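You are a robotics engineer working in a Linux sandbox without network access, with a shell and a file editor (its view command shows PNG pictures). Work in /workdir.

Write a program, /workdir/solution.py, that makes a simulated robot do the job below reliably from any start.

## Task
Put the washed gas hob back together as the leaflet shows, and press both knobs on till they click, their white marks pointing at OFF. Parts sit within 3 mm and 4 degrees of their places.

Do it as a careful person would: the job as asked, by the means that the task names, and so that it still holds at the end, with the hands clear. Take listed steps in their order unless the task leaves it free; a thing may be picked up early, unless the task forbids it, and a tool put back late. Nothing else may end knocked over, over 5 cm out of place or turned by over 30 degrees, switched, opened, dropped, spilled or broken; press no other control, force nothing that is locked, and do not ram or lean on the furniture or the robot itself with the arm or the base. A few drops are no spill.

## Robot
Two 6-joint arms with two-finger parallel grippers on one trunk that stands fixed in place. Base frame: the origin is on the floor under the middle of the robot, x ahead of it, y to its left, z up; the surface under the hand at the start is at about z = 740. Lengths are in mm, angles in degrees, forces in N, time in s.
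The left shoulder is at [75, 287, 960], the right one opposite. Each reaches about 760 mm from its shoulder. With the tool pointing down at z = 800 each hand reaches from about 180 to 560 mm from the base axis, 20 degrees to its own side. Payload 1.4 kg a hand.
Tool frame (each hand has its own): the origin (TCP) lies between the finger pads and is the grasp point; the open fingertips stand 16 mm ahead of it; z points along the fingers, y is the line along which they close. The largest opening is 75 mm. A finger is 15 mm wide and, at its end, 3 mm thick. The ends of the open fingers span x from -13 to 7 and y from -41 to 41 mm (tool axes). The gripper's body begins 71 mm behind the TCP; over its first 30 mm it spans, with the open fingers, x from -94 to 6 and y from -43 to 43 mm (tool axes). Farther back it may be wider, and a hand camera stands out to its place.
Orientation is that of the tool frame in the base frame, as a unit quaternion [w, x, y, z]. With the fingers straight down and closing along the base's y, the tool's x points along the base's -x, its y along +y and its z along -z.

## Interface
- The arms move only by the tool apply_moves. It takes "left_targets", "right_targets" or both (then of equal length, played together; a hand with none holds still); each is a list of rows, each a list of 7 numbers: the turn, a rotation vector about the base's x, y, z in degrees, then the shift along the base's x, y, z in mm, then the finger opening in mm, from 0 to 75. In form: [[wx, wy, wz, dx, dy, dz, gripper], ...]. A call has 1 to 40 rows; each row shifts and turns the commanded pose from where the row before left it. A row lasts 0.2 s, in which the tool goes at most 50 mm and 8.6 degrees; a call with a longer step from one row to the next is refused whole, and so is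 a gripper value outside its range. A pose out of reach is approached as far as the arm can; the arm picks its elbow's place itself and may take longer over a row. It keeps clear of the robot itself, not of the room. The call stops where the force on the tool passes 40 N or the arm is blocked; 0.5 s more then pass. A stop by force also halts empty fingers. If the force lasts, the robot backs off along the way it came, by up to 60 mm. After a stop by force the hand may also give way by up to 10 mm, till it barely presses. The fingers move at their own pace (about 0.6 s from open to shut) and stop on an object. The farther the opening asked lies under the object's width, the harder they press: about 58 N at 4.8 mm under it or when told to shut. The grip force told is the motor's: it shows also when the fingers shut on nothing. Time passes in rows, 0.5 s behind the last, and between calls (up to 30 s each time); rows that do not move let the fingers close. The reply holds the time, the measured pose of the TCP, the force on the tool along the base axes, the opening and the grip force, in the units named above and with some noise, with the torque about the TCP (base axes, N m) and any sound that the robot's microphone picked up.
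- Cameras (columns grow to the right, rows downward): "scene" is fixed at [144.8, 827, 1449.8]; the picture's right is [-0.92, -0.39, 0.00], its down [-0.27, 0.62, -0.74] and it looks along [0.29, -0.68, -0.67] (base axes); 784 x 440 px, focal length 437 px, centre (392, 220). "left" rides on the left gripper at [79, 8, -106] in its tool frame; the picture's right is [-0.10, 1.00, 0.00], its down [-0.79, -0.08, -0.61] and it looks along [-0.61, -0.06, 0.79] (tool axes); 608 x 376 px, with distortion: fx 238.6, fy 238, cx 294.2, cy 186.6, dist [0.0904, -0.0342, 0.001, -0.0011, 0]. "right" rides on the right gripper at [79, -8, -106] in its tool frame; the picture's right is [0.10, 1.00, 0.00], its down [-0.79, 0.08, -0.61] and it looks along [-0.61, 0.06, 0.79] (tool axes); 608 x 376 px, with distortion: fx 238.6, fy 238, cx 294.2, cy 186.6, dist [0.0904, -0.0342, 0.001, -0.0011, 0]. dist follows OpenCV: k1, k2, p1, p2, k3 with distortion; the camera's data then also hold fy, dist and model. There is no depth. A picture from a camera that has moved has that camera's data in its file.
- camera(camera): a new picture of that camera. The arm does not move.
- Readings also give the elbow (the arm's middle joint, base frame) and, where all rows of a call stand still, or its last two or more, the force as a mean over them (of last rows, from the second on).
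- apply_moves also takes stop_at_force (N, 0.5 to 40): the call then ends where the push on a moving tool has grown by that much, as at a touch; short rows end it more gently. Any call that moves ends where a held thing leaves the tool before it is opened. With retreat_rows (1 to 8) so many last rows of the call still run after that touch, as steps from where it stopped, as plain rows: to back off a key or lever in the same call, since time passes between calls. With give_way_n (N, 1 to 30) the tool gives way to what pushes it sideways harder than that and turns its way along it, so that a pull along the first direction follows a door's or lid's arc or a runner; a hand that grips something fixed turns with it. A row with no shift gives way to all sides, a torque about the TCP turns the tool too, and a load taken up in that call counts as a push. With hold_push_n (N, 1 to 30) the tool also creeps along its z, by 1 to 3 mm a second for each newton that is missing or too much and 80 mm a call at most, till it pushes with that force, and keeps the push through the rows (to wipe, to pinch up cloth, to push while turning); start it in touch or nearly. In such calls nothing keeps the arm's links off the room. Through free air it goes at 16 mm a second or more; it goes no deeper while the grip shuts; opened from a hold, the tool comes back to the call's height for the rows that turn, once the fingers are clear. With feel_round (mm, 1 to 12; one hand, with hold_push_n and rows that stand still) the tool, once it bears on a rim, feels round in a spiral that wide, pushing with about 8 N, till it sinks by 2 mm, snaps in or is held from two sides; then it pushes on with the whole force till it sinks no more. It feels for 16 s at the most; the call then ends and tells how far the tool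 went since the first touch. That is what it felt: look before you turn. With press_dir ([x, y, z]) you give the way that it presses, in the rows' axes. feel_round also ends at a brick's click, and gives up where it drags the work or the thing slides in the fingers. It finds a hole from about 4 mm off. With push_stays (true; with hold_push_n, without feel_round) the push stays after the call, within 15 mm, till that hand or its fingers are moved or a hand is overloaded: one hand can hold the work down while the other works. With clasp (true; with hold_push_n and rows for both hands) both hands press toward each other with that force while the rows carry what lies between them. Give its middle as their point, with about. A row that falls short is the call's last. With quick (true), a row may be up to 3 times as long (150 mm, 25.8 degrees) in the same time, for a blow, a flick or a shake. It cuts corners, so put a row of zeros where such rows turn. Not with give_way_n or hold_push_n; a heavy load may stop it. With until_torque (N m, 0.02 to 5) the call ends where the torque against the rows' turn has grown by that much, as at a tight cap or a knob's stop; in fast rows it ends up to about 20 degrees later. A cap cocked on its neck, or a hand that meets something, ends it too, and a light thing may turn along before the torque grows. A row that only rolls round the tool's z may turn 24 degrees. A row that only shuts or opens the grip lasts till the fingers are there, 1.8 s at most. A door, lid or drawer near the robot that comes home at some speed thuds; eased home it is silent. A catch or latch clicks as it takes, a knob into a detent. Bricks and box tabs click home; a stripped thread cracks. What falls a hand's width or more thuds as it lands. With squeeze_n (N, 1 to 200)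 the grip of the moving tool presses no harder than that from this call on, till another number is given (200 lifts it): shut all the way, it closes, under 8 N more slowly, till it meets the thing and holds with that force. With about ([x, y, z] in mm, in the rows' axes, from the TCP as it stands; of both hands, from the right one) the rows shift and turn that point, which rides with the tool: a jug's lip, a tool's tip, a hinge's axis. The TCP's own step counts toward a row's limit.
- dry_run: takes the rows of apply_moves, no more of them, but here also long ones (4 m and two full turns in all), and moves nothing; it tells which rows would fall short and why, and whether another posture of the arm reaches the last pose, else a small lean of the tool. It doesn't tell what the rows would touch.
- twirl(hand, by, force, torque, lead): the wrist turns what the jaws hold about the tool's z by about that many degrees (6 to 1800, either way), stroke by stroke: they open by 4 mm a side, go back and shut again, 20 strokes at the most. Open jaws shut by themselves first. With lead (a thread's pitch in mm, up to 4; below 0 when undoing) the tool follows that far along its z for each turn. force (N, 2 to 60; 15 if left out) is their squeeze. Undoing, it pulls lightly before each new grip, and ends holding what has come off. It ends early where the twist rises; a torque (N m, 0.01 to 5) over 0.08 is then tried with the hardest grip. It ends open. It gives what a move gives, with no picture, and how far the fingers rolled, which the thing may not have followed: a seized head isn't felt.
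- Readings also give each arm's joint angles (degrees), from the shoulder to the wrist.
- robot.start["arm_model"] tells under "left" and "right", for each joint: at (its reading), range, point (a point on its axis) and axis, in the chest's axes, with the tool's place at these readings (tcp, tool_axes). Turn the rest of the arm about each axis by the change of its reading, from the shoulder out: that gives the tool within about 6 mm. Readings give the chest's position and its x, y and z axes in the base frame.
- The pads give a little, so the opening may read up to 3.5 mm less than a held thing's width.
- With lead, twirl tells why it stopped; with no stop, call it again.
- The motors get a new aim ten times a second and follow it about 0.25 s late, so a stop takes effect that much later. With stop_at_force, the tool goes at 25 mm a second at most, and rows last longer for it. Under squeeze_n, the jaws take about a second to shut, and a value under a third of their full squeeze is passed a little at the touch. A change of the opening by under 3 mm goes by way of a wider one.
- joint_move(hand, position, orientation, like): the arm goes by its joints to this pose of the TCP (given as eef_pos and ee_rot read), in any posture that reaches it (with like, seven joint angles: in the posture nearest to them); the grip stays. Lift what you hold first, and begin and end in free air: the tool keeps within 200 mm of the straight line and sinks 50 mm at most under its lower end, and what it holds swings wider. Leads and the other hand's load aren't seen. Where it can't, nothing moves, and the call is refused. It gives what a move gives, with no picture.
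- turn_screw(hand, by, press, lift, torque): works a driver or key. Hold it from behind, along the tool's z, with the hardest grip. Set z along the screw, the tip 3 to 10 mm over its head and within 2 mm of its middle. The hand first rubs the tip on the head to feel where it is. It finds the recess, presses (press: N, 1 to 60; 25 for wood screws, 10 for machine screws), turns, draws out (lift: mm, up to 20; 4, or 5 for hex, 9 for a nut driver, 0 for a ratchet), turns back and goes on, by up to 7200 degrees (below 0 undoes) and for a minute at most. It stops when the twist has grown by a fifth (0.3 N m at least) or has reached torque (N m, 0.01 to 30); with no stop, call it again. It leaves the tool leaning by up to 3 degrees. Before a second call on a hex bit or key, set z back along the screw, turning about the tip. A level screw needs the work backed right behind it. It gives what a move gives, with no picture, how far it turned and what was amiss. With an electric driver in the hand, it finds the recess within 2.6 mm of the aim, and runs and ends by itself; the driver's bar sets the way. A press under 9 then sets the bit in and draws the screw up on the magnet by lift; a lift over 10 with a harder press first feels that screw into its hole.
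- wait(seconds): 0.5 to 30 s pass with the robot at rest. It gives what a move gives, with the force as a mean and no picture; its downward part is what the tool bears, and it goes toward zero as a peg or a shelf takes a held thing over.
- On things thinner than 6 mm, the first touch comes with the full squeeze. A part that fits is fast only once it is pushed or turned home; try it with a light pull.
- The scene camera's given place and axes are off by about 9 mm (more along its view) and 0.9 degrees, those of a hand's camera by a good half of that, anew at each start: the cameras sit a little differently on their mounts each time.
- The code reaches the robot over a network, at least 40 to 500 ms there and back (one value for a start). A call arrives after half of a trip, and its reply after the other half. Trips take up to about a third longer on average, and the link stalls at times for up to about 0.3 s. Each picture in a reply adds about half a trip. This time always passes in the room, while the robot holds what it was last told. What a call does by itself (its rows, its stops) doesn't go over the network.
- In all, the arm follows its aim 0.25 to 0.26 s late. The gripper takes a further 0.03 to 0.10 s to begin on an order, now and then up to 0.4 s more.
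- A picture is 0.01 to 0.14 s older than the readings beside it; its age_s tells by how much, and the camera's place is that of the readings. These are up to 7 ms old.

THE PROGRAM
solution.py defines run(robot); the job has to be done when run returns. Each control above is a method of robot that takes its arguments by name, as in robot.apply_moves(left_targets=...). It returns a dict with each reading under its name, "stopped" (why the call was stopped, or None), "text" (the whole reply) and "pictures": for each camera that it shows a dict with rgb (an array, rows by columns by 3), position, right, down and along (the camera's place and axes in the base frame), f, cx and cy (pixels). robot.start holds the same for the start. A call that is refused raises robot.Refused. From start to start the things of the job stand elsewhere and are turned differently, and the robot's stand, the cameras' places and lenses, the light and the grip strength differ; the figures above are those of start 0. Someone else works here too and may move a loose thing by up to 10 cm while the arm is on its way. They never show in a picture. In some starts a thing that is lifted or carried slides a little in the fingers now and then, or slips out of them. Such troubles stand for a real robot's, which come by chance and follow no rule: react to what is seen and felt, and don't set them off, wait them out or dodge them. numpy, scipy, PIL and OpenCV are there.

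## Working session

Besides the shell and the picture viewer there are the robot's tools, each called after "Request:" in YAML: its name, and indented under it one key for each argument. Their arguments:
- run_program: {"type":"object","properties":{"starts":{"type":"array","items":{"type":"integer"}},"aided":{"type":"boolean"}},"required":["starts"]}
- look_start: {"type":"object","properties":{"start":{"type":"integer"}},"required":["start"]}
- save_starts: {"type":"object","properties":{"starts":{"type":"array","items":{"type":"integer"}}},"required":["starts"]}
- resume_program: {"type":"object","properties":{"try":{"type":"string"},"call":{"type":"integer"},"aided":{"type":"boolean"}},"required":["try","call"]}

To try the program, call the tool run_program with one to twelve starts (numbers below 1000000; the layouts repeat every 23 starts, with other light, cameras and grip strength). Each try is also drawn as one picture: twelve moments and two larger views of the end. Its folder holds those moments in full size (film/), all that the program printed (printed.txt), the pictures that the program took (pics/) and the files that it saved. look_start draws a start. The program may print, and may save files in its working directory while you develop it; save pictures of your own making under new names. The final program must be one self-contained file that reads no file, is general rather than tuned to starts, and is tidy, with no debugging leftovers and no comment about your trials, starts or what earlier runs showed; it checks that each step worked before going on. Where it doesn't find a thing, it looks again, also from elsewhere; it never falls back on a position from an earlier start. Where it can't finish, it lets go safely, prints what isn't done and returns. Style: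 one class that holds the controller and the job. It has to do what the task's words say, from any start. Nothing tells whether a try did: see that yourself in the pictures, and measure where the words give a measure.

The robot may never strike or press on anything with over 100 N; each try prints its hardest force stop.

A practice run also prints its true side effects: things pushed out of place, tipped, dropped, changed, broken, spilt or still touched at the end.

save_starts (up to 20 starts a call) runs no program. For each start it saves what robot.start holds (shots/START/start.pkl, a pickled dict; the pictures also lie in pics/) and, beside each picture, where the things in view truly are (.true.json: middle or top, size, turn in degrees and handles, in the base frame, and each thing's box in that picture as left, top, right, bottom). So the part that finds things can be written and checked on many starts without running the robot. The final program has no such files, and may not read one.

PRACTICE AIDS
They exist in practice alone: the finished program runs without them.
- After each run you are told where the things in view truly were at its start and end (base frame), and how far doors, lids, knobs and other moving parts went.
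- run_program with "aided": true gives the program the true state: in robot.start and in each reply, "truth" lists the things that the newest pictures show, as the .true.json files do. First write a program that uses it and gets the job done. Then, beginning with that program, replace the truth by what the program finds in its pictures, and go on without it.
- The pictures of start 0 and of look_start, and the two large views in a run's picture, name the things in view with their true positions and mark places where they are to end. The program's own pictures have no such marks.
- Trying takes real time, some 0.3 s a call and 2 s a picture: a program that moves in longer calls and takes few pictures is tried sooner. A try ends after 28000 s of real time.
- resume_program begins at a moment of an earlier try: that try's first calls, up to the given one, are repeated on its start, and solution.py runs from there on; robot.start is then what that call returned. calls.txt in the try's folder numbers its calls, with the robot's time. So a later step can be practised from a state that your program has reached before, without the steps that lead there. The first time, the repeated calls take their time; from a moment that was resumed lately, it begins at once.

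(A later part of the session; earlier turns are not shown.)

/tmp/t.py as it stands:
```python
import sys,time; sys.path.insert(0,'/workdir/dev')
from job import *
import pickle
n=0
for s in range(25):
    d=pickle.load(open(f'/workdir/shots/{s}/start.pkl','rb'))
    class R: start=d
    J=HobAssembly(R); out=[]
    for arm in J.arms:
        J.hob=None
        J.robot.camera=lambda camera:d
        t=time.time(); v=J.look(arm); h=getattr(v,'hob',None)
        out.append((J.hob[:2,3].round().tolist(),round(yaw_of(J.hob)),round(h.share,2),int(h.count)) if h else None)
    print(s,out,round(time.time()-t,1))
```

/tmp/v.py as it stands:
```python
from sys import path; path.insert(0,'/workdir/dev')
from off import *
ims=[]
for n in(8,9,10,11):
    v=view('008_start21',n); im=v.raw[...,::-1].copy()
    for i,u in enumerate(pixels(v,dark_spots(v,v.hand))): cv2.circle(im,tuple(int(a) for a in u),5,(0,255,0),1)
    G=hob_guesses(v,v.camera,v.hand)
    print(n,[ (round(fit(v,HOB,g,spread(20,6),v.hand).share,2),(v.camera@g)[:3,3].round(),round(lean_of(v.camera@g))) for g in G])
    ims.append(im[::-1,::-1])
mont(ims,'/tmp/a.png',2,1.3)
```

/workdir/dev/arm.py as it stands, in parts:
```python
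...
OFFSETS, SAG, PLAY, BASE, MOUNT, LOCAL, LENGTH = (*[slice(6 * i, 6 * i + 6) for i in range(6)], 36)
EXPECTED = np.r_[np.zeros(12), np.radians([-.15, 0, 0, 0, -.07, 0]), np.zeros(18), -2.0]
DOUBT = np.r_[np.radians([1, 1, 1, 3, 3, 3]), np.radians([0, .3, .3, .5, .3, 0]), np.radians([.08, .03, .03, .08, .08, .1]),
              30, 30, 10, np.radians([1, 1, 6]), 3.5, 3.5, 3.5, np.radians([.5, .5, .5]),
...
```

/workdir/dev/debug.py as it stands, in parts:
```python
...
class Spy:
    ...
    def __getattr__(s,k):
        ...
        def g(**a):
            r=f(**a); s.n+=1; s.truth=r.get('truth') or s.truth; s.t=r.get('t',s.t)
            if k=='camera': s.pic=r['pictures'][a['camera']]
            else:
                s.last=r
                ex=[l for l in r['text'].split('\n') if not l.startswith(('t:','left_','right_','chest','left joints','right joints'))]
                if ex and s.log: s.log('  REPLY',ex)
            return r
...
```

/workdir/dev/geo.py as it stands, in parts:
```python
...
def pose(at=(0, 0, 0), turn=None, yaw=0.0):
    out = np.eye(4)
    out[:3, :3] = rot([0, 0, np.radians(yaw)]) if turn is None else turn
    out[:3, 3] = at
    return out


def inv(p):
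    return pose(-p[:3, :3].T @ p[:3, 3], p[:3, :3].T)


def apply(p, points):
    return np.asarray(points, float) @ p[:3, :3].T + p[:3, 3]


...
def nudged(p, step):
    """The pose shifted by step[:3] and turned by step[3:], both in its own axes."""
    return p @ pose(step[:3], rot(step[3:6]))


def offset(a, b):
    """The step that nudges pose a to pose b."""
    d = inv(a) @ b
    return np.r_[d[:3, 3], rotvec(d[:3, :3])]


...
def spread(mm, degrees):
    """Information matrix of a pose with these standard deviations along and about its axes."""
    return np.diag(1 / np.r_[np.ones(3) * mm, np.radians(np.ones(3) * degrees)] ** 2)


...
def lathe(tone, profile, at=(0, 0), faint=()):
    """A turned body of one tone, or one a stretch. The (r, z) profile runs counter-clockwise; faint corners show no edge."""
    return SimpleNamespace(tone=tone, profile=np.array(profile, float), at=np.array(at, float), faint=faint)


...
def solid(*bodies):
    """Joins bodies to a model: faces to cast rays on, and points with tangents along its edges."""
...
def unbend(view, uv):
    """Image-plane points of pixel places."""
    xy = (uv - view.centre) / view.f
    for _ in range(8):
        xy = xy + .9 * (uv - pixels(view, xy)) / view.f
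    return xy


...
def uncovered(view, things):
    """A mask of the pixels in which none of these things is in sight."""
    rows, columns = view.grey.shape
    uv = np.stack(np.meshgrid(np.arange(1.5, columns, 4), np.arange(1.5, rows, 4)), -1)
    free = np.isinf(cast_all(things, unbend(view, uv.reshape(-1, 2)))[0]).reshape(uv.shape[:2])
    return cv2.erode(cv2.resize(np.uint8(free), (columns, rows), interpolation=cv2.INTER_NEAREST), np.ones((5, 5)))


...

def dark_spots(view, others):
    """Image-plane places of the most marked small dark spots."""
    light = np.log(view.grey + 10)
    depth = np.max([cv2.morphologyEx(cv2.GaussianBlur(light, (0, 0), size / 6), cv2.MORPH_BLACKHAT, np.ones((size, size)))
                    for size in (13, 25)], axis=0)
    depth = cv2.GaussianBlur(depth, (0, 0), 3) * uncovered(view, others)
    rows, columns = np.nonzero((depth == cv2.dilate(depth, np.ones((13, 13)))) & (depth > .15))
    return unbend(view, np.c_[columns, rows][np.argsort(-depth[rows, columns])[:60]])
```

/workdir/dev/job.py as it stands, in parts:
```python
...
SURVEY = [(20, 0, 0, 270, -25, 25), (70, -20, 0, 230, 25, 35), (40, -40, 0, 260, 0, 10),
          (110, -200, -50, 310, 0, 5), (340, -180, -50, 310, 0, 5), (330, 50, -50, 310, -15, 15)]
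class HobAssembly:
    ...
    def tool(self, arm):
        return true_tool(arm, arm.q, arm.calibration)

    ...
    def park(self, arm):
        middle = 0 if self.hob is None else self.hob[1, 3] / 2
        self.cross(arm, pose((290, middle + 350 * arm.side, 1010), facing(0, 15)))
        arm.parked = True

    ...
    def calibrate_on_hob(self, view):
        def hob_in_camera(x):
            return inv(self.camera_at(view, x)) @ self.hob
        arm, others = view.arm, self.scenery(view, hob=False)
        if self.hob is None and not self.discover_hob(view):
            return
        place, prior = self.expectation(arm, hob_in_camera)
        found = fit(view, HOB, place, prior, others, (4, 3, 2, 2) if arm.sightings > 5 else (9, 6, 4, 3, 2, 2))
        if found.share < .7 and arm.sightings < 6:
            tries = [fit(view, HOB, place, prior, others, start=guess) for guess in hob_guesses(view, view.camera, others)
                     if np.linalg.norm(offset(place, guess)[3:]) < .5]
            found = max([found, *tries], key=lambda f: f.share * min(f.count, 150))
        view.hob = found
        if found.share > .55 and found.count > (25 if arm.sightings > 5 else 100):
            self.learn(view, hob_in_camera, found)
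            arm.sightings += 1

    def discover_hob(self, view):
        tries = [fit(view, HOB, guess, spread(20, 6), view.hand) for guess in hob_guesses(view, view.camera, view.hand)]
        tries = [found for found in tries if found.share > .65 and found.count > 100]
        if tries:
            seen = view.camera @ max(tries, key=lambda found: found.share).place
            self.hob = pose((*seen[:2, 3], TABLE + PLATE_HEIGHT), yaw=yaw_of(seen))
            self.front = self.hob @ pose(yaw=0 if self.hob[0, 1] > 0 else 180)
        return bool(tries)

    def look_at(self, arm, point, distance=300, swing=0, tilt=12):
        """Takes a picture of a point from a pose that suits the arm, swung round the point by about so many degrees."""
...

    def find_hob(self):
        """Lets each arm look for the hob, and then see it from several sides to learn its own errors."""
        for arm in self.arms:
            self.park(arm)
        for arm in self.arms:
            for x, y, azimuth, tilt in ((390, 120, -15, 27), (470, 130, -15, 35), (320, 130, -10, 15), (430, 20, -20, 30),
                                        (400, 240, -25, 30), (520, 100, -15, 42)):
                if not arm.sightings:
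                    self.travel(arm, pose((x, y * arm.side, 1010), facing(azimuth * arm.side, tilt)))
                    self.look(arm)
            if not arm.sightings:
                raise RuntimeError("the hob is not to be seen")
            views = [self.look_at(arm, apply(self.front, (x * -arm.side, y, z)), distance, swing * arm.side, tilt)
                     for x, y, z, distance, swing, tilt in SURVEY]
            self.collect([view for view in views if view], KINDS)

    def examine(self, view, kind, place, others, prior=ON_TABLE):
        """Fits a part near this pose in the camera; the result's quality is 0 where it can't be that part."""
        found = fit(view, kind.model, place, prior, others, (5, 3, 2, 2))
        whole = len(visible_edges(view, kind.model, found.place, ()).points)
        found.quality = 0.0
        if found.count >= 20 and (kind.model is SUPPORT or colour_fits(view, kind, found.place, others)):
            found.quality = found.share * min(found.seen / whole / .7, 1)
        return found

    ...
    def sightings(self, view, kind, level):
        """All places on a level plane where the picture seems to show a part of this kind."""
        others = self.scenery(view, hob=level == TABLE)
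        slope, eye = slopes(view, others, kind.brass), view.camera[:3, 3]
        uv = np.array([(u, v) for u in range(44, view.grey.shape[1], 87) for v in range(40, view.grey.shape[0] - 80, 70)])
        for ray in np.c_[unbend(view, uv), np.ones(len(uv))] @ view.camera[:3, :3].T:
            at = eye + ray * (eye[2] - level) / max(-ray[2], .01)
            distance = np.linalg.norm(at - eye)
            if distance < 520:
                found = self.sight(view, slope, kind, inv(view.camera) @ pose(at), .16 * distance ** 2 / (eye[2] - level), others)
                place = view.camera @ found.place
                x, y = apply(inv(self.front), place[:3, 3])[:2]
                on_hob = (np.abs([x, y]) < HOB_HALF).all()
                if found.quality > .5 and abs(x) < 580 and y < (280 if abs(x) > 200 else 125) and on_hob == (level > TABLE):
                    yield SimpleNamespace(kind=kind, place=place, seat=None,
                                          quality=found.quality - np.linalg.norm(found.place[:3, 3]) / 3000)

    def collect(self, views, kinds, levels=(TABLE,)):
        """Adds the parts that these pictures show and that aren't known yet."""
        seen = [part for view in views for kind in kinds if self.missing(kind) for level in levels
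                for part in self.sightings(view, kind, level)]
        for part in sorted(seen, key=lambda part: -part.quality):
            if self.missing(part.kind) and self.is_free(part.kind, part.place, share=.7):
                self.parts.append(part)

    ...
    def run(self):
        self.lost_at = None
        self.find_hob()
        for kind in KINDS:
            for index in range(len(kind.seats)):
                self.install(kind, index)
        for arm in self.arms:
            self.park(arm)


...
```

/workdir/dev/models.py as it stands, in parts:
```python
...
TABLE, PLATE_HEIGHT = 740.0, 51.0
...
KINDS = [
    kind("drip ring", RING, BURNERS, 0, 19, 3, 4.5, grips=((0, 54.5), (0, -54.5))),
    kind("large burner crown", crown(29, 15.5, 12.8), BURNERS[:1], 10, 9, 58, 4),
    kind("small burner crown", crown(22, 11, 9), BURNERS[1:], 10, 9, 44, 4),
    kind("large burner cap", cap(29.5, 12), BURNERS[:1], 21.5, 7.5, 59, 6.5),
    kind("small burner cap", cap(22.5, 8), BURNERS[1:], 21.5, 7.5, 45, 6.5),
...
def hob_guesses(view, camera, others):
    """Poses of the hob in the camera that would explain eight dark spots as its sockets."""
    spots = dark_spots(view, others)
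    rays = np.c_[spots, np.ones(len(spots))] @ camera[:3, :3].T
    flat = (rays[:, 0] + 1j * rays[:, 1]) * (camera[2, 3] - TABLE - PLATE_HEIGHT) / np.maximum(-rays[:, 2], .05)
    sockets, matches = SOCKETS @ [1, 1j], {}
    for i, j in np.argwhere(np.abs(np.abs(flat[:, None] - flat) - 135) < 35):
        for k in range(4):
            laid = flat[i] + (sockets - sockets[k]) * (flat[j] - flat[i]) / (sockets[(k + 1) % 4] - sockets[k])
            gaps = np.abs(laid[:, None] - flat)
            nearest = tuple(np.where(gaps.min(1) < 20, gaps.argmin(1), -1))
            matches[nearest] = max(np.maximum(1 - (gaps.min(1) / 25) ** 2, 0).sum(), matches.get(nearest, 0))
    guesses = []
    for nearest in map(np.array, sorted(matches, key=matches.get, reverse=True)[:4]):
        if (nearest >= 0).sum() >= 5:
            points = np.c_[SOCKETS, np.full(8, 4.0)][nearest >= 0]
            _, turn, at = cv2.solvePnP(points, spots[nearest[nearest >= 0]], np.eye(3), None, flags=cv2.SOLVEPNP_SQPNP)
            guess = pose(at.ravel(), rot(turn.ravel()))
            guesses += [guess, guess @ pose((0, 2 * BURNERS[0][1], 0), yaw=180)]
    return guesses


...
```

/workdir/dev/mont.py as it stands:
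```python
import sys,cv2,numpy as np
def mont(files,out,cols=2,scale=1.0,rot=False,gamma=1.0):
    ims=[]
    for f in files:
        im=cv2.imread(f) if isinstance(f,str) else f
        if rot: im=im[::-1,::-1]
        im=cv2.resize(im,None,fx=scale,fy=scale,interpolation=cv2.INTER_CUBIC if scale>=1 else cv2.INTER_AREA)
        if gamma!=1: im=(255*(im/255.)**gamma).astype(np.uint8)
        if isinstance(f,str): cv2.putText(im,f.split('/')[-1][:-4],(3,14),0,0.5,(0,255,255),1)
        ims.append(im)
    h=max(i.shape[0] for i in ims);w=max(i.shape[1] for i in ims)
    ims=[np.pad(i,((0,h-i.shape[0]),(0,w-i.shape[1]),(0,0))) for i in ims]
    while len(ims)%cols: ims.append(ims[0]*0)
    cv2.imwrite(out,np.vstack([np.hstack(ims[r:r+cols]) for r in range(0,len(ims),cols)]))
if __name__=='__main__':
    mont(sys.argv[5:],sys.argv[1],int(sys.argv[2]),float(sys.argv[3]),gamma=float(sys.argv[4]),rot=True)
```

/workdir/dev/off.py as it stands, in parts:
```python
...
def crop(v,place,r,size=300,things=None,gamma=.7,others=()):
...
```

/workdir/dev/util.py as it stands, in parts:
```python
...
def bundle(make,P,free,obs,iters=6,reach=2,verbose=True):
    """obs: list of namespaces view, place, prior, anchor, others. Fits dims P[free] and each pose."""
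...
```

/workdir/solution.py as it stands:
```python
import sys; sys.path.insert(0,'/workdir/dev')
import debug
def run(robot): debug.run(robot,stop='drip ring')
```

View /tmp/a.png

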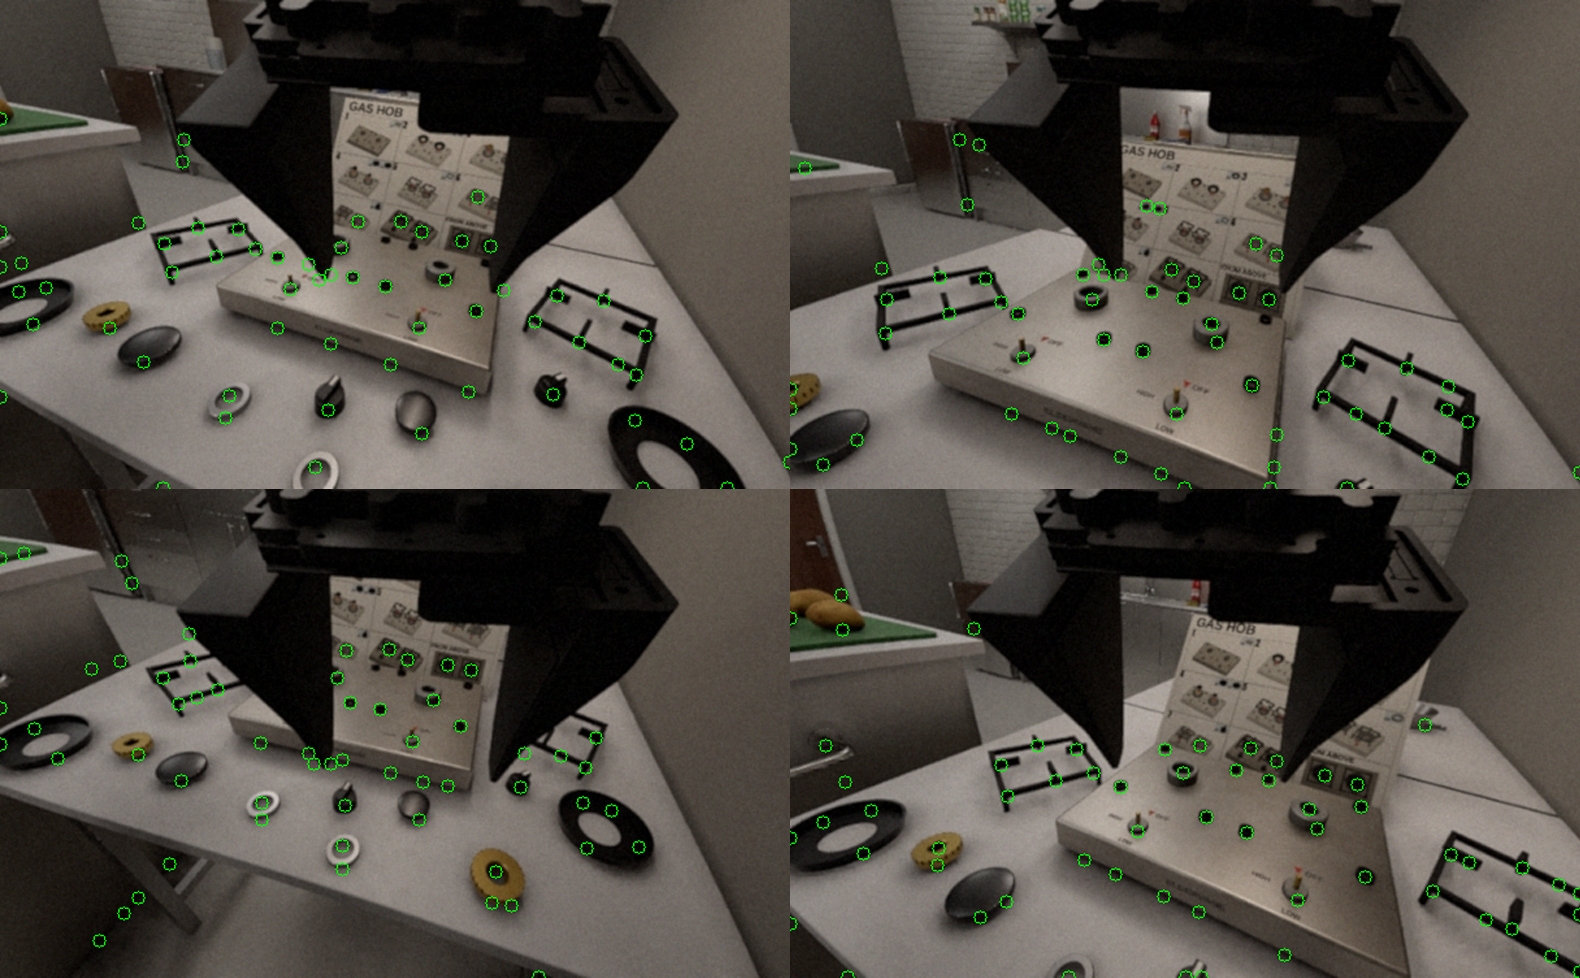

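```bash
cd /workdir; python - <<'E'
s=open('dev/geo.py').read()
i=s.index('def dark_spots')
s=s[:i]+'''def dark_spots(view, others):
    """Image-plane places of the most marked small spots that are darker than all around them."""
    light, depths = np.log(view.grey + 10), []
    for radius in (4, 6, 9, 13, 18):
        circle = cv2.circle(np.zeros((2 * radius + 1,) * 2, np.uint8), (radius, radius), radius, 1)
        depths.append(cv2.erode(cv2.GaussianBlur(light, (0, 0), 1), circle) - cv2.GaussianBlur(light, (0, 0), radius / 4))
    depth = cv2.GaussianBlur(np.max(depths, axis=0), (0, 0), 1) * uncovered(view, others)
    rows, columns = np.nonzero((depth == cv2.dilate(depth, np.ones((11, 11)))) & (depth > .15))
    return unbend(view, np.c_[columns, rows][np.argsort(-depth[rows, columns])[:40]])
'''
open('dev/geo.py','w').write(s)
s=open('dev/job.py').read()
a=s.index('    def find_hob(self)'); b=s.index('    def examine(')
s=s[:a]+'''    def survey(self):
        """Lets each arm find the hob and learn its own errors on it from several sides, and then finds the parts."""
        for arm in self.arms:
            self.park(arm)
        views = []
        for arm in self.arms:
            self.sight_hob(arm)
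            for i, (x, y, z, distance, swing, tilt) in enumerate(SURVEY):
                view = self.look_at(arm, apply(self.front, (x * -arm.side, y, z)), distance, swing * arm.side, tilt)
                if i < 3 and arm is self.arms[0]:
                    self.anchor(arm)
                elif i >= 3 and view:
                    views.append(view)
        self.collect(views, KINDS)

    def sight_hob(self, arm):
        for x, y in ((560, 50), (660, 30), (460, 50), (560, -60), (560, 150), (660, -60), (460, -60)):
            point = np.array([x, y * arm.side, TABLE + PLATE_HEIGHT])
            if self.hob is None:
                self.look_at(arm, point - [40, 0, 0], 380, 15 * arm.side, 20)
            else:
                self.look_at(arm, point + (self.hob[:3, 3] - [560, 0, point[2]]), 330, 15 * arm.side, 20)
            if arm.sightings:
                return
        raise RuntimeError("the hob is not to be seen")

    def anchor(self, arm):
        """Shifts and turns the hob's assumed pose, so that this arm's shoulder comes to stand where it is meant to."""
        base = arm.calibration[BASE]
        change = pose(arm.shoulder) @ inv(pose(arm.shoulder + [*base[:2], 0], yaw=np.degrees(base[5])))
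        self.hob, self.front = change @ self.hob, change @ self.front
        base[:] = offset(pose(arm.shoulder), change @ nudged(pose(arm.shoulder), base))

'''+s[b:]
s=s.replace("self.find_hob()","self.survey()")
s=s.replace('''        if found.share < .7 and arm.sightings < 6:''','''        if found.share < .8 and arm.sightings < 6:''')
s=s.replace('''        if found.share > .55 and found.count > (25 if arm.sightings > 5 else 100):''','''        if (found.share > .55 and found.count > 25) if arm.sightings > 3 else (found.share > .77 and found.count > 200):''')
s=s.replace("if found.share > .65 and found.count > 100]","if found.share > .77 and found.count > 200]")
s=s.replace("if distance < 520:","if distance < 460:")
open('dev/job.py','w').write(s)
s=open('dev/arm.py').read()
s=s.replace("np.radians([1, 1, 1, 3, 3, 3])","np.radians([1, 1, 1, 3.5, 3.5, 3.5])")
open('dev/arm.py','w').write(s)
E
python /tmp/v.py | cut -c1-150; python /tmp/t.py | tr '\n' ' ' | sed 's/np.float64//g'
```

```text
8 [(np.float64(0.95), array([663.,  26., 816.]), 4), (np.float64(0.69), array([734.,  28., 819.]), 4), (np.float64(0.94), array([662.,  25., 817.]), 4
9 [(np.float64(0.72), array([737.,  24., 819.]), 5), (np.float64(0.94), array([666.,  21., 815.]), 5), (np.float64(0.94), array([663.,  20., 817.]), 4
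10 []
11 [(np.float64(0.72), array([727.,  15., 790.]), 0), (np.float64(0.94), array([656.,   7., 790.]), 0), (np.float64(0.94), array([656.,   7., 790.]), 
0 [None, None] 0.1 1 [None, None] 0.1 2 [([567.0, -74.0], -89, (0.91), 542), None] 0.1 3 [([487.0, 15.0], -96, (0.89), 560), None] 0.3 4 [([473.0, -23.0], -88, (0.91), 572), ([477.0, -33.0], -88, (0.92), 709)] 1.1 5 [None, None] 0.1 6 [None, None] 0.1 7 [([456.0, -33.0], -91, (0.9), 437), ([452.0, -33.0], -94, (0.91), 769)] 1.2 8 [None, None] 0.1 9 [None, None] 0.1 10 [None, ([497.0, 41.0], -81, (0.98), 666)] 0.4 11 [None, None] 0.6 12 [None, None] 0.1 13 [([590.0, -61.0], -85, (0.94), 521), None] 0.1 14 [None, None] 0.1 15 [None, None] 0.1 16 [([567.0, -32.0], -92, (0.96), 518), None] 0.1 17 [([420.0, 72.0], -84, (0.92), 761), None] 0.3 18 [None, None] 0.1 19 [([502.0, 80.0], -92, (0.95), 699), ([510.0, 76.0], -89, (0.94), 670)] 0.5 20 [([476.0, -10.0], -89, (0.89), 507), None] 0.1 21 [None, None] 0.1 22 [None, ([513.0, -15.0], -86, (0.96), 686)] 0.8 23 [None, ([480.0, 101.0], -90, (0.95), 671)] 1.1 24 [None, None] 0.4 
```

```bash
cd /workdir; sed -i 's/if (nearest >= 0).sum() >= 5:/if (nearest >= 0).sum() >= 4:/' dev/models.py; sed -i "s/stop='drip ring'/stop='pan support'/" solution.py; python /tmp/t.py | grep -c '\[(\|, ('
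```

```text
21
```

Request:
run_program:
  starts: [3]
  aided: true

```text
start 3: the program ran to its end; ended at 562 s after 400 calls; force stops 0; side effects: none; picture: runs/009_start3/film.png
truly, at the start (base frame, mm): gas hob middle [492.0, 12.0, 776.0], turned -95.0 degrees; drip ring middle [441.0, 365.0, 748.0], turned -48.0 degrees; large burner crown middle [267.0, -249.0, 749.0], turned -94.0 degrees; large burner cap middle [275.0, 190.0, 748.0], turned -79.0 degrees; pan support middle [632.0, 351.0, 765.0], turned 159.0 degrees; knob bezel middle [291.0, 15.0, 744.0], turned -83.0 degrees; drip ring middle [301.0, -388.0, 748.0], turned 165.0 degrees; small burner crown middle [303.0, 304.0, 749.0], turned 151.0 degrees; small burner cap middle [264.0, -162.0, 748.0], turned -105.0 degrees; pan support middle [502.0, -358.0, 765.0], turned -121.0 degrees; knob bezel middle [303.0, -51.0, 744.0], turned -105.0 degrees; hob knob middle [280.0, 89.0, 755.0], turned 78.0 degrees; hob knob middle [342.0, -278.0, 755.0], turned -45.0 degrees; potato middle [480.0, 790.0, 937.0], turned 90.0 degrees
truly, at the end (base frame, mm): gas hob middle [492.0, 11.0, 776.0], turned -95.0 degrees; drip ring middle [545.0, 180.0, 798.0], turned -63.0 degrees; large burner crown middle [533.0, 101.0, 811.0], turned -92.0 degrees; large burner cap middle [534.0, 101.0, 822.0], turned -100.0 degrees; pan support middle [632.0, 351.0, 765.0], turned 159.0 degrees; knob bezel middle [291.0, 15.0, 744.0], turned -83.0 degrees; drip ring middle [516.0, -84.0, 798.0], turned -139.0 degrees; small burner crown middle [303.0, 304.0, 749.0], turned 151.0 degrees; small burner cap middle [264.0, -162.0, 748.0], turned -105.0 degrees; pan support middle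 [502.0, -358.0, 765.0], turned -121.0 degrees; knob bezel middle [303.0, -51.0, 744.0], turned -105.0 degrees; hob knob middle [280.0, 89.0, 755.0], turned 78.0 degrees; hob knob middle [342.0, -278.0, 755.0], turned -45.0 degrees
the left arm was stopped: stopped in row 8 (left hand): the arm was blocked; the commanded pose is now the measured one
the drip ring is not where it was
the right arm was stopped: right hand out of reach, approached as far as the arm can
the right arm was stopped: right hand out of reach, approached as far as the arm can
the right arm was stopped: right hand out of reach, approached as far as the arm can
the right arm was stopped: right hand out of reach, approached as far as the arm can
the right arm was stopped: right hand out of reach, approached as far as the arm can
the right arm was stopped: right hand out of reach, approached as far as the arm can
the right arm was stopped: right hand out of reach, approached as far as the arm can
the right arm was stopped: right hand out of reach, approached as far as the arm can
```

```bash
cd /workdir; sed -n '/collect/,$p' runs/009_start3/log.txt | cut -c1-210 | head -120
```

```text
31 62 collect 35.0s missing []
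31 62 INSTALL drip ring 0
31 62 PLAN drip ring left grip (0, 54.5) tilt 10 az 20 -> -5 cost 0.3 final [524.5  99.  791. ] 0.3s
32 96   cross right [ 290.  -345.2 1010. ] err [-0.6  3.1 -0.6]
33 100   cross left [412.5 412.8 801.1] err [-0.2  0.  -1.8]
34 100 look 15 left hob 0.12 2 innov [-0.1 0.2 0.2 | -0.0 -0.0 0.0]
34 100   examine drip ring q 0.75 share 0.75 n 233 [-0.0 0.6 0.4 | 0.0 -0.1 3.3]
35 102   settle [ 2.7  0.9 17.7] [-0.5 -0.4 -0.4]
36 104   settle [-0.5 -0.4 19.1] [-1.4 -0.2  0.4]
37 104 look 16 left hob 0.00 0 innov [-0.0 0.0 0.0 | -0.0 -0.0 0.0]
37 104   examine drip ring q 0.74 share 0.74 n 221 [-0.2 -0.6 0.3 | 0.3 -0.3 -1.3]
39 106   settle [-2.3 -0.1  0.1] [-1.6  0.  -0. ] [-1.4  0.3  0.1]
40 106 look 17 left hob 0.00 0 innov [-0.0 0.0 0.0 | -0.0 -0.0 0.0]
40 106   examine drip ring q 0.76 share 0.76 n 223 [0.1 0.6 -0.0 | 0.0 -0.1 -0.0]
41 108   fingers 0 5.5 moved [ 2.3 -0.5  0.5]
43 115   cross left [527.2 153.7 852.1] err [-0.4 52.7 14.4]
44 115 look 18 left hob 0.11 27 innov [-0.0 0.0 0.0 | -0.0 -0.0 0.0]
44 115   examine drip ring q 0.14 share 0.14 n 34 [-0.4 0.3 -0.1 | -0.2 -0.3 -0.0]
44 115   examine drip ring q 0.24 share 0.24 n 61 [-0.6 1.3 -0.4 | -0.8 -3.9 -0.2]
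44 115   miss [-23.0 52.3 44.5 | 8.6 4.2 2.1] F [-3.9 11.   3.6]
46 121   REPLY ['stops so far: 1', 'stopped in row 8 (left hand): the arm was blocked; the commanded pose is now the measured one']
47 122   REPLY ['stops so far: 1']
47 122   fingers 17 16.8 moved [  4.3 -12.2  -2.7]
48 124   REPLY ['stops so far: 1']
48 124 PLAN drip ring left grip (0, 54.5) tilt 10 az 5 -> -5 cost 0.3 final [524.5  99.  791. ] 0.3s
49 128   REPLY ['stops so far: 1']
49 128   cross left [527.4 222.5 884. ] err [-1.8 -2.1 -5.4]
50 128 look 19 left hob 0.90 194 innov [1.5 -1.0 0.8 | -0.0 0.2 0.3]
50 128   examine drip ring q 0.13 share 0.13 n 45 [0.8 -0.4 0.4 | -0.0 -0.2 0.0]
51 131   REPLY ['stops so far: 1']
51 131   cross left [476.9 186.1 991.3] err [ 2.9 -1.7  2.1]
52 131 look 20 left hob 0.86 704 innov [-0.7 2.5 -0.1 | -0.2 -0.1 -0.3]
52 131   found drip ring [533.8 182.6 791. ] yaw 0 q 0.58
52 131 collect 0.3s missing []
52 131 PLAN drip ring left grip (0, 54.5) tilt 10 az -10 -> -5 cost 0.3 final [524.5  99.  791. ] 0.3s
53 135   REPLY ['stops so far: 1']
53 135   cross left [540.6 236.8 852.2] err [ 2.1 -6.2  7. ]
54 135 look 21 left hob 0.89 257 innov [0.4 -2.2 -0.6 | 0.3 0.0 0.2]
54 135   examine drip ring q 0.75 share 0.75 n 263 [-0.2 0.8 -0.2 | -0.0 -0.0 -0.0]
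55 138   REPLY ['stops so far: 1']
56 139   REPLY ['stops so far: 1']
57 140   REPLY ['stops so far: 1']
57 140   settle [ 1.4 -9.  27.8] [-6.4  0.4 -9.5] [-1.8  0.2 -1. ] [ 1.7  0.4 -0.1]
58 141   REPLY ['stops so far: 1']
59 143   REPLY ['stops so far: 1']
59 143   settle [ 1.7  0.4 19.4] [1.6 0.2 3. ] [ 0.5 -0.  -0.2]
60 143 look 22 left hob 0.91 221 innov [-0.6 1.2 0.4 | 0.1 -0.2 -0.2]
60 143   examine drip ring q 0.69 share 0.69 n 217 [0.1 -0.7 -0.4 | -0.0 -0.1 0.0]
61 144   REPLY ['stops so far: 1']
61 144   fingers 0 4.7 moved [-1.  -3.6  4.9]
62 146   REPLY ['stops so far: 1']
63 149   REPLY ['stops so far: 1']
63 149   cross left [527.5 154.3 856.4] err [ 2.9  2.6 -4.2]
64 149 look 23 left hob 0.90 202 innov [-0.2 1.6 -0.4 | -0.3 0.0 0.0]
64 149   examine drip ring q 0.14 share 0.14 n 37 [0.2 -0.2 0.1 | 0.0 0.5 -0.0]
64 149   examine drip ring q 0.18 share 0.18 n 45 [1.8 -0.8 -1.6 | -0.6 0.1 -0.1]
64 149   miss [4.1 4.3 34.1 | 1.0 -1.1 0.1] F [0.  0.9 0.7]
65 150   REPLY ['stops so far: 1']
66 152   REPLY ['stops so far: 1']
67 153   REPLY ['stops so far: 1']
67 153   settle [3.2 4.1 8.2] [-1.7 -2.7 -6.1] [-1.6 -1.2 -6. ] [0.5 2.8 4.3]
68 153 look 24 left hob 0.88 227 innov [0.2 -1.9 0.2 | 0.2 0.0 0.1]
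68 153   examine drip ring q 0.18 share 0.18 n 49 [0.2 -0.1 -0.0 | 0.1 0.6 -0.0]
68 153   examine drip ring q 0.24 share 0.24 n 59 [0.9 0.6 -0.9 | -0.4 2.5 -0.0]
68 153   miss [0.5 1.2 30.3 | 0.7 -0.2 0.2] F [-3.8  1.4 -1. ]
69 154   REPLY ['stops so far: 1']
70 156   REPLY ['stops so far: 1']
71 157   REPLY ['stops so far: 1']
71 157   settle [0.2 0.9 9.1] [0.3 0.8 7.7] [ 0.  -3.4 -0.6] [-1.3 -2.3 -2. ]
72 157 look 25 left hob 0.89 252 innov [0.3 -0.8 0.2 | 0.1 0.0 -0.0]
72 157   examine drip ring q 0.13 share 0.13 n 34 [0.2 0.4 0.1 | -0.2 0.2 0.0]
72 157   examine drip ring q 0.24 share 0.24 n 59 [1.0 0.5 0.4 | -3.9 1.1 0.0]
72 157   miss [-1.9 -3.4 20.7 | -0.9 0.5 0.1] F [ 2.9 -2.7 -0.1]
73 159   REPLY ['stops so far: 1']
74 160   REPLY ['stops so far: 1']
75 161   REPLY ['stops so far: 1']
75 161   settle [-1.6 -3.1 -7.2] [-1.1 -2.1 -2.6] [ 0.2 -1.8 -1.1] [ 0.3 -1.8 -0.7]
76 161 look 26 left hob 0.28 92 innov [-0.1 0.1 -0.0 | -0.0 0.0 0.0]
76 161   examine drip ring q 0.17 share 0.17 n 50 [0.4 0.1 0.0 | 0.1 0.6 0.0]
76 161   examine drip ring q 0.22 share 0.22 n 56 [1.0 0.7 -0.3 | -0.2 1.5 0.0]
76 161   miss [0.4 -1.8 26.6 | -0.3 -0.0 0.1] F [ 0.5 -2.9 -0.9]
77 163   REPLY ['stops so far: 1']
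78 164   REPLY ['stops so far: 1']
79 165   REPLY ['stops so far: 1']
79 165   settle [ 0.4 -1.6  4.4] [ 0.2 -1.9  3.1] [-0.4 -1.4  2.7] [-0.5 -1.3  2.5]
80 165 look 27 left hob 0.88 236 innov [-0.2 -1.2 -0.7 | 0.2 -0.1 -0.0]
80 165   examine drip ring q 0.14 share 0.14 n 49 [0.1 0.1 -0.2 | 0.4 0.7 -0.0]
80 165   examine drip ring q 0.25 share 0.25 n 61 [0.9 1.1 0.1 | 0.8 1.8 0.0]
80 165   miss [-0.5 -2.7 25.8 | -0.6 -0.2 0.2] F [-5.4 -1.5  0.9]
81 167   REPLY ['stops so far: 1']
82 168   REPLY ['stops so far: 1']
83 169   REPLY ['stops so far: 1']
83 169   settle [-0.6 -2.5  3.3] [-0.2 -2.5  2.9] [ 0.3 -2.6  2.8] [ 0.4 -2.3  2.6]
84 169 look 28 left hob 0.73 198 innov [0.3 -0.3 -0.3 | 0.1 0.0 0.0]
84 169   examine drip ring q 0.14 share 0.14 n 47 [0.0 0.1 -0.2 | 0.3 0.5 0.0]
84 169   examine drip ring q 0.24 share 0.24 n 60 [0.8 0.9 0.2 | 0.2 2.0 -0.0]
84 169   miss [-0.2 -2.8 25.5 | -0.6 0.0 0.0] F [-2.7 -3.5  3.5]
85 170   REPLY ['stops so far: 1']
86 172   REPLY ['stops so far: 1']
87 173   REPLY ['stops so far: 1']
87 173   settle [ 0.  -2.5  2.9] [-0.1 -2.3  2.3] [ 0.3 -1.7  1.1] [ 0.2 -1.5  1. ]
88 174   REPLY ['stops so far: 1']
89 175   REPLY ['stops so far: 1']
89 175   settle [ 0.2 -1.5 24. ] [-0.2 -1.3  3. ] [-0.4 -1.3  2.7]
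90 175 look 29 left hob 0.74 228 innov [-0.3 -0.7 -0.9 | 0.0 -0.0 0.0]
90 175   examine drip ring q 0.19 share 0.19 n 39 [-0.1 0.5 -0.1 | -0.5 -0.4 0.0]
90 175   examine drip ring q 0.23 share 0.23 n 67 [-0.7 0.8 0.6 | 4.8 0.0 -0.0]
90 175   miss [-0.4 -2.2 3.2 | -0.6 -0.0 0.1] F [-5.6 -3.2  5.9]
91 177   REPLY ['stops so far: 1']
92 179   REPLY ['stops so far: 1']
93 180   REPLY ['stops so far: 1']
93 180   settle [ -0.3  -1.9 -21.4] [ -1.2  -1.7 -10.9] [-0.7 -0.9 -8.9] [-0.4 -1.1 -2.9]
94 180 look 30 left hob 0.21 47 innov [-0.1 0.7 0.5 | -0.1 0.0 0.0]
94 180   examine drip ring q 0.19 share 0.19 n 47 [0.4 0.8 -0.1 | 0.1 0.3 0.0]
94 180   examine drip ring q 0.26 share 0.26 n 59 [1.3 0.8 -0.4 | 0.2 0.6 -0.0]
94 180   miss [-0.2 -0.3 20.4 | 0.3 0.3 0.1] F [ 3.7 -7.  -1.7]
95 182   REPLY ['stops so far: 1']
96 183   REPLY ['stops so far: 1']
96 183   settle [-0.2 -0.4 21.6] [-0.4 -0.5  9.4] [-0.6 -0.4  7.2]
97 183 look 31 left hob 0.27 93 innov [-0.0 0.4 0.3 | -0.1 0.0 0.0]
```

```bash
cd /workdir; sed -i "s/'right joints'))/'right joints','stops so far'))/" dev/debug.py; python dev/mont.py /tmp/a.png 3 .85 .7 runs/009_start3/v/0{17,18,19,22,23,29}.png;  sed -n 40,50p runs/009_start3/calls.txt | cut -c1-250; grep -n "INSTALL\|SEATED\|PLAN\|REPLY.*[a-z]', '" runs/009_start3/log.txt | cut -c1-330 | head -50
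```

```text
40 106.5 s camera
41 108.0 s apply_moves
42 109.7 s apply_moves
43 115.1 s apply_moves
44 115.3 s camera
45 118.1 s apply_moves
46 120.9 s apply_moves
47 122.2 s apply_moves
48 124.2 s apply_moves
49 127.9 s apply_moves
50 128.1 s camera
45:31 62 INSTALL drip ring 0
46:31 62 PLAN drip ring left grip (0, 54.5) tilt 10 az 20 -> -5 cost 0.3 final [524.5  99.  791. ] 0.3s
68:48 124 PLAN drip ring left grip (0, 54.5) tilt 10 az 5 -> -5 cost 0.3 final [524.5  99.  791. ] 0.3s
78:52 131 PLAN drip ring left grip (0, 54.5) tilt 10 az -10 -> -5 cost 0.3 final [524.5  99.  791. ] 0.3s
199:114 203 SEATED drip ring False [0.5 -0.1 0.4 | -0.1 -0.5 0.0]
200:114 203 INSTALL drip ring 1
201:114 203 PLAN drip ring right grip (0, 54.5) tilt 10 az -19 -> 35 cost 0.4 final [507.8 -86.2 791. ] 0.3s
404:219 324 SEATED drip ring True [0.3 0.8 -0.5 | -0.2 -0.1 0.0]
405:219 324 INSTALL large burner crown 0
406:219 324 PLAN large burner crown left grip (0, 0) tilt 27 az -70 -> -75 cost 2.4 final [524.5  99.  801. ] 0.2s
495:270 397 SEATED large burner crown False [-0.0 0.0 -0.1 | -0.3 0.3 0.0]
496:270 397 INSTALL small burner crown 0
497:270 397 PLAN small burner crown right grip (0, 0) tilt 40 az 70 -> 25 cost 3.4 final [507.8 -86.2 801. ] 0.2s
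501:272 412 PLAN small burner crown right grip (0, 0) tilt 40 az 70 -> 25 cost 3.4 final [507.8 -86.2 801. ] 0.2s
503:273 413 PLAN small burner crown right grip (0, 0) tilt 40 az 70 -> 25 cost 3.4 final [507.8 -86.2 801. ] 0.1s
505:274 414 PLAN small burner crown right grip (0, 0) tilt 40 az 70 -> 25 cost 3.4 final [507.8 -86.2 801. ] 0.1s
507:275 416 INSTALL large burner cap 0
508:275 416 PLAN large burner cap right grip (0, 0) tilt 34 az 66 -> 45 cost 3.3 final [524.5  99.  812.5] 0.2s
708:381 534 SEATED large burner cap False [-0.6 0.6 0.3 | -0.1 0.6 0.0]
709:381 534 INSTALL small burner cap 0
710:381 534 PLAN small burner cap right grip (0, 0) tilt 10 az 30 -> 25 cost 0.5 final [507.8 -86.2 812.5] 0.1s
718:385 544 PLAN small burner cap right grip (0, 0) tilt 10 az 37 -> 25 cost 0.5 final [507.8 -86.2 812.5] 0.2s
727:390 550 PLAN small burner cap right grip (0, 0) tilt 10 az 37 -> 25 cost 0.5 final [507.8 -86.2 812.5] 0.2s
736:395 556 PLAN small burner cap right grip (0, 0) tilt 10 az 37 -> 25 cost 0.5 final [507.8 -86.2 812.5] 0.2s
745:400 562 INSTALL pan support 0
```

View /tmp/a.png

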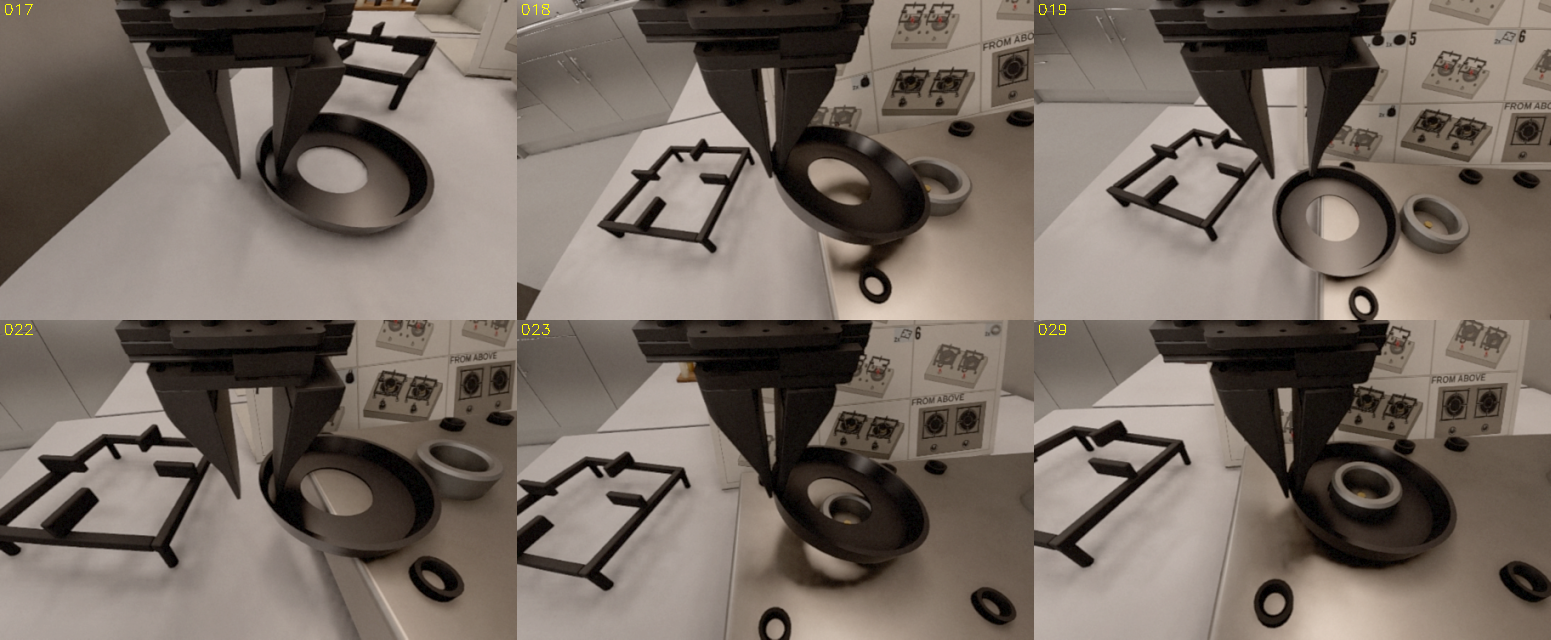

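```bash
cd /workdir; grep -v "stops so far: 1'\]" runs/009_start3/log.txt | sed -n '/INSTALL large burner crown/,/INSTALL large burner cap/p' | cut -d' ' -f1,3- | sed 's/large burner //; s/   */ /g' | cut -c1-200 | (head -32; echo ...; tail -12)
cat > /tmp/v.py <<'E'
from sys import path; path.insert(0,'/workdir/dev')
from off import *
def ring(P): return solid(lathe([BLACK,BLACK,GLOSS,BLACK,GLOSS,BLACK],[(P['ri'],0),(P['rb'],0),(P['ro'],16),(P['rt'],16),(P['rf'],P['zf']),(P['ri'],P['zf']),(P['ri'],0)],faint=(6,)))
P=dict(ri=25.,rb=51.,ro=56.,rt=53.,rf=48.6,zf=3.); obs=[]
for n in(15,16,17,21,22):
    v=view('009_start3',n); pl=min((inv(v.camera)@p for k,p,_,_ in v.d['parts'] if k==0),key=lambda p:np.linalg.norm(p[:3,3])); obs.append(SimpleNamespace(view=v,place=pl,anchor=pl,prior=spread((5,5,.5),(.3,.3,5)),others=v.hand+v.hobthing))
bundle(ring,P,list(P),obs)
ims=[crop(o.view,o.place,75,390,[(ring(P),o.place)],others=o.others) for o in obs[2:5:2]]
for n in(18,23,24):
    v=view('009_start3',n); pl=[inv(v.camera)@p for k,p,h,_ in v.d['parts'] if h][0]; g=inv(v.tool)@pl
    st=v.tool@pose((0,0,10))@pose(turn=rot([np.radians(-17),0,0]))@pose((0,0,-10))@g; st2=v.tool@pose((0,0,10))@pose(turn=rot([np.radians(17),0,0]))@pose((0,0,-10))@g
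    f=max((fit(v,ring(P),s,spread(5,8),v.hand+v.hobthing) for s in(st,st2)),key=lambda f:f.share); G=inv(v.tool)@f.place
    print(n,f.share,'axis in tool',G[:3,2],np.degrees(np.arcsin(G[1,2])),'centre',G[:3,3],v.d['width']); ims.append(crop(v,f.place,75,390,[(ring(P),f.place)],others=v.hand+v.hobthing))
mont(ims[:4],'/tmp/a.png',4)
E
python /tmp/v.py
```

```text
219 INSTALL crown 0
219 PLAN crown left grip (0, 0) tilt 27 az -70 -> -75 cost 2.4 final [524.5 99. 801. ] 0.2s
220 cross right [ 290. -345.2 1010. ] err [2.4 1.1 3.1]
222 cross left [ 255.5 -245.7 804.6] err [23.2 -6.8 -8.8]
223 look 60 left hob 0.00 0 innov [0.1 -0.3 -0.1 | 0.1 -0.0 0.1]
223 examine crown q 0.73 share 0.73 n 84 [-0.8 -1.8 2.5 | -0.6 -0.1 0.2]
226 settle [23.6 -5. 8.8] [ 3.5 5.2 -5.4] [ 1.9 -5.2 13.3] [ 0.3 -2.1 3.1]
228 settle [ 0.3 -2.1 26.1] [-0.7 1.7 -1.6] [ 0.7 -2.4 -0.6]
229 look 61 left hob 0.00 0 innov [0.0 -0.0 -0.0 | 0.0 -0.0 0.0]
229 examine crown q 0.83 share 0.83 n 97 [-0.7 0.5 -0.2 | -0.1 -0.2 -0.0]
231 settle [ 1.4 -2.9 -0.4] [ 1.3 -3.1 -1.7] [ 0.8 -1.7 -1.2]
232 look 62 left hob 0.00 0 innov [0.0 -0.0 -0.0 | 0.0 -0.0 0.0]
232 examine crown q 0.81 share 0.81 n 91 [0.0 -0.7 1.3 | -0.2 -0.1 0.0]
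234 settle [ 0.8 -1. -2.5] [-1.3 4.9 -2.9] [ 0.4 -0.5 3. ]
235 look 63 left hob 0.00 0 innov [0.0 -0.0 -0.0 | 0.0 -0.0 0.0]
235 examine crown q 0.85 share 0.85 n 96 [-0.4 0.4 -0.9 | 0.1 0.0 -0.0]
237 settle [ 0.8 -0.9 4. ] [ 1. -0.4 1.3] [ 0.1 -0.7 1.5]
238 fingers 0 56.9 moved [-0. 0.2 -0.2]
240 cross left [523.4 103.4 852.7] err [-7.2 -4.4 -1.5]
241 look 64 left hob 0.70 394 innov [0.2 -0.5 1.0 | -0.1 0.2 -0.1]
241 examine crown q 0.77 share 0.77 n 78 [0.2 -0.2 0.7 | -0.2 -0.1 0.0]
241 miss [-8.1 -4.2 26.8 | 3.4 2.8 -0.3] F [ 3.4 -2.2 -1.9]
244 settle [-7.4 -4.9 10.1] [-5.1 1.2 2.8] [-1. 0.4 8.5] [-0.4 0.7 1. ]
245 look 65 left hob 0.68 365 innov [0.5 0.9 -0.8 | -0.1 -0.1 -0.1]
245 examine crown q 0.79 share 0.79 n 80 [-0.0 0.1 0.1 | -0.3 0.1 -0.0]
245 miss [0.2 1.8 18.6 | -0.6 0.0 0.3] F [-3.8 1.1 0.3]
248 settle [0.4 1.9 6.5] [1.6 0.7 5.9] [1.6 0.6 5.5] [ 2.2 -1.1 4.3]
249 look 66 left hob 0.61 322 innov [0.1 0.5 -0.3 | -0.0 -0.1 -0.0]
249 examine crown q 0.74 share 0.74 n 73 [0.0 -0.0 -0.2 | 0.9 0.5 0.0]
249 miss [3.0 -0.7 16.4 | 0.7 -0.2 0.2] F [1.8 1.3 5.4]
252 settle [ 2.8 -1.2 -0.5] [ 3.2 -0.3 0.6] [2.7 0.2 0.7] [ 2.2 -0.1 0.1]
253 look 67 left hob 0.61 327 innov [0.2 0.4 -0.1 | -0.1 -0.0 0.0]
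...
rms 0.27 ri=25.17(0.04) rb=51.70(0.10) ro=56.02(0.06) rt=52.79(0.06) rf=48.92(0.06) zf=3.12(0.06) shares 0.75 0.78 0.77 0.77 0.79
18 0.6440944881889763 axis in tool [-0.18 -0.21 -0.96] -11.897544562366981 centre [  2.68 -49.11  32.35] 3.9
23 0.14723590585659552 axis in tool [-0.22 -0.39 -0.89] -22.79744865600595 centre [  3.54 -46.43  42.72] 3.5
24 0.1757648470305939 axis in tool [-0.2  -0.4  -0.89] -23.614832870474547 centre [  3.23 -46.22  43.21] 3.5
```

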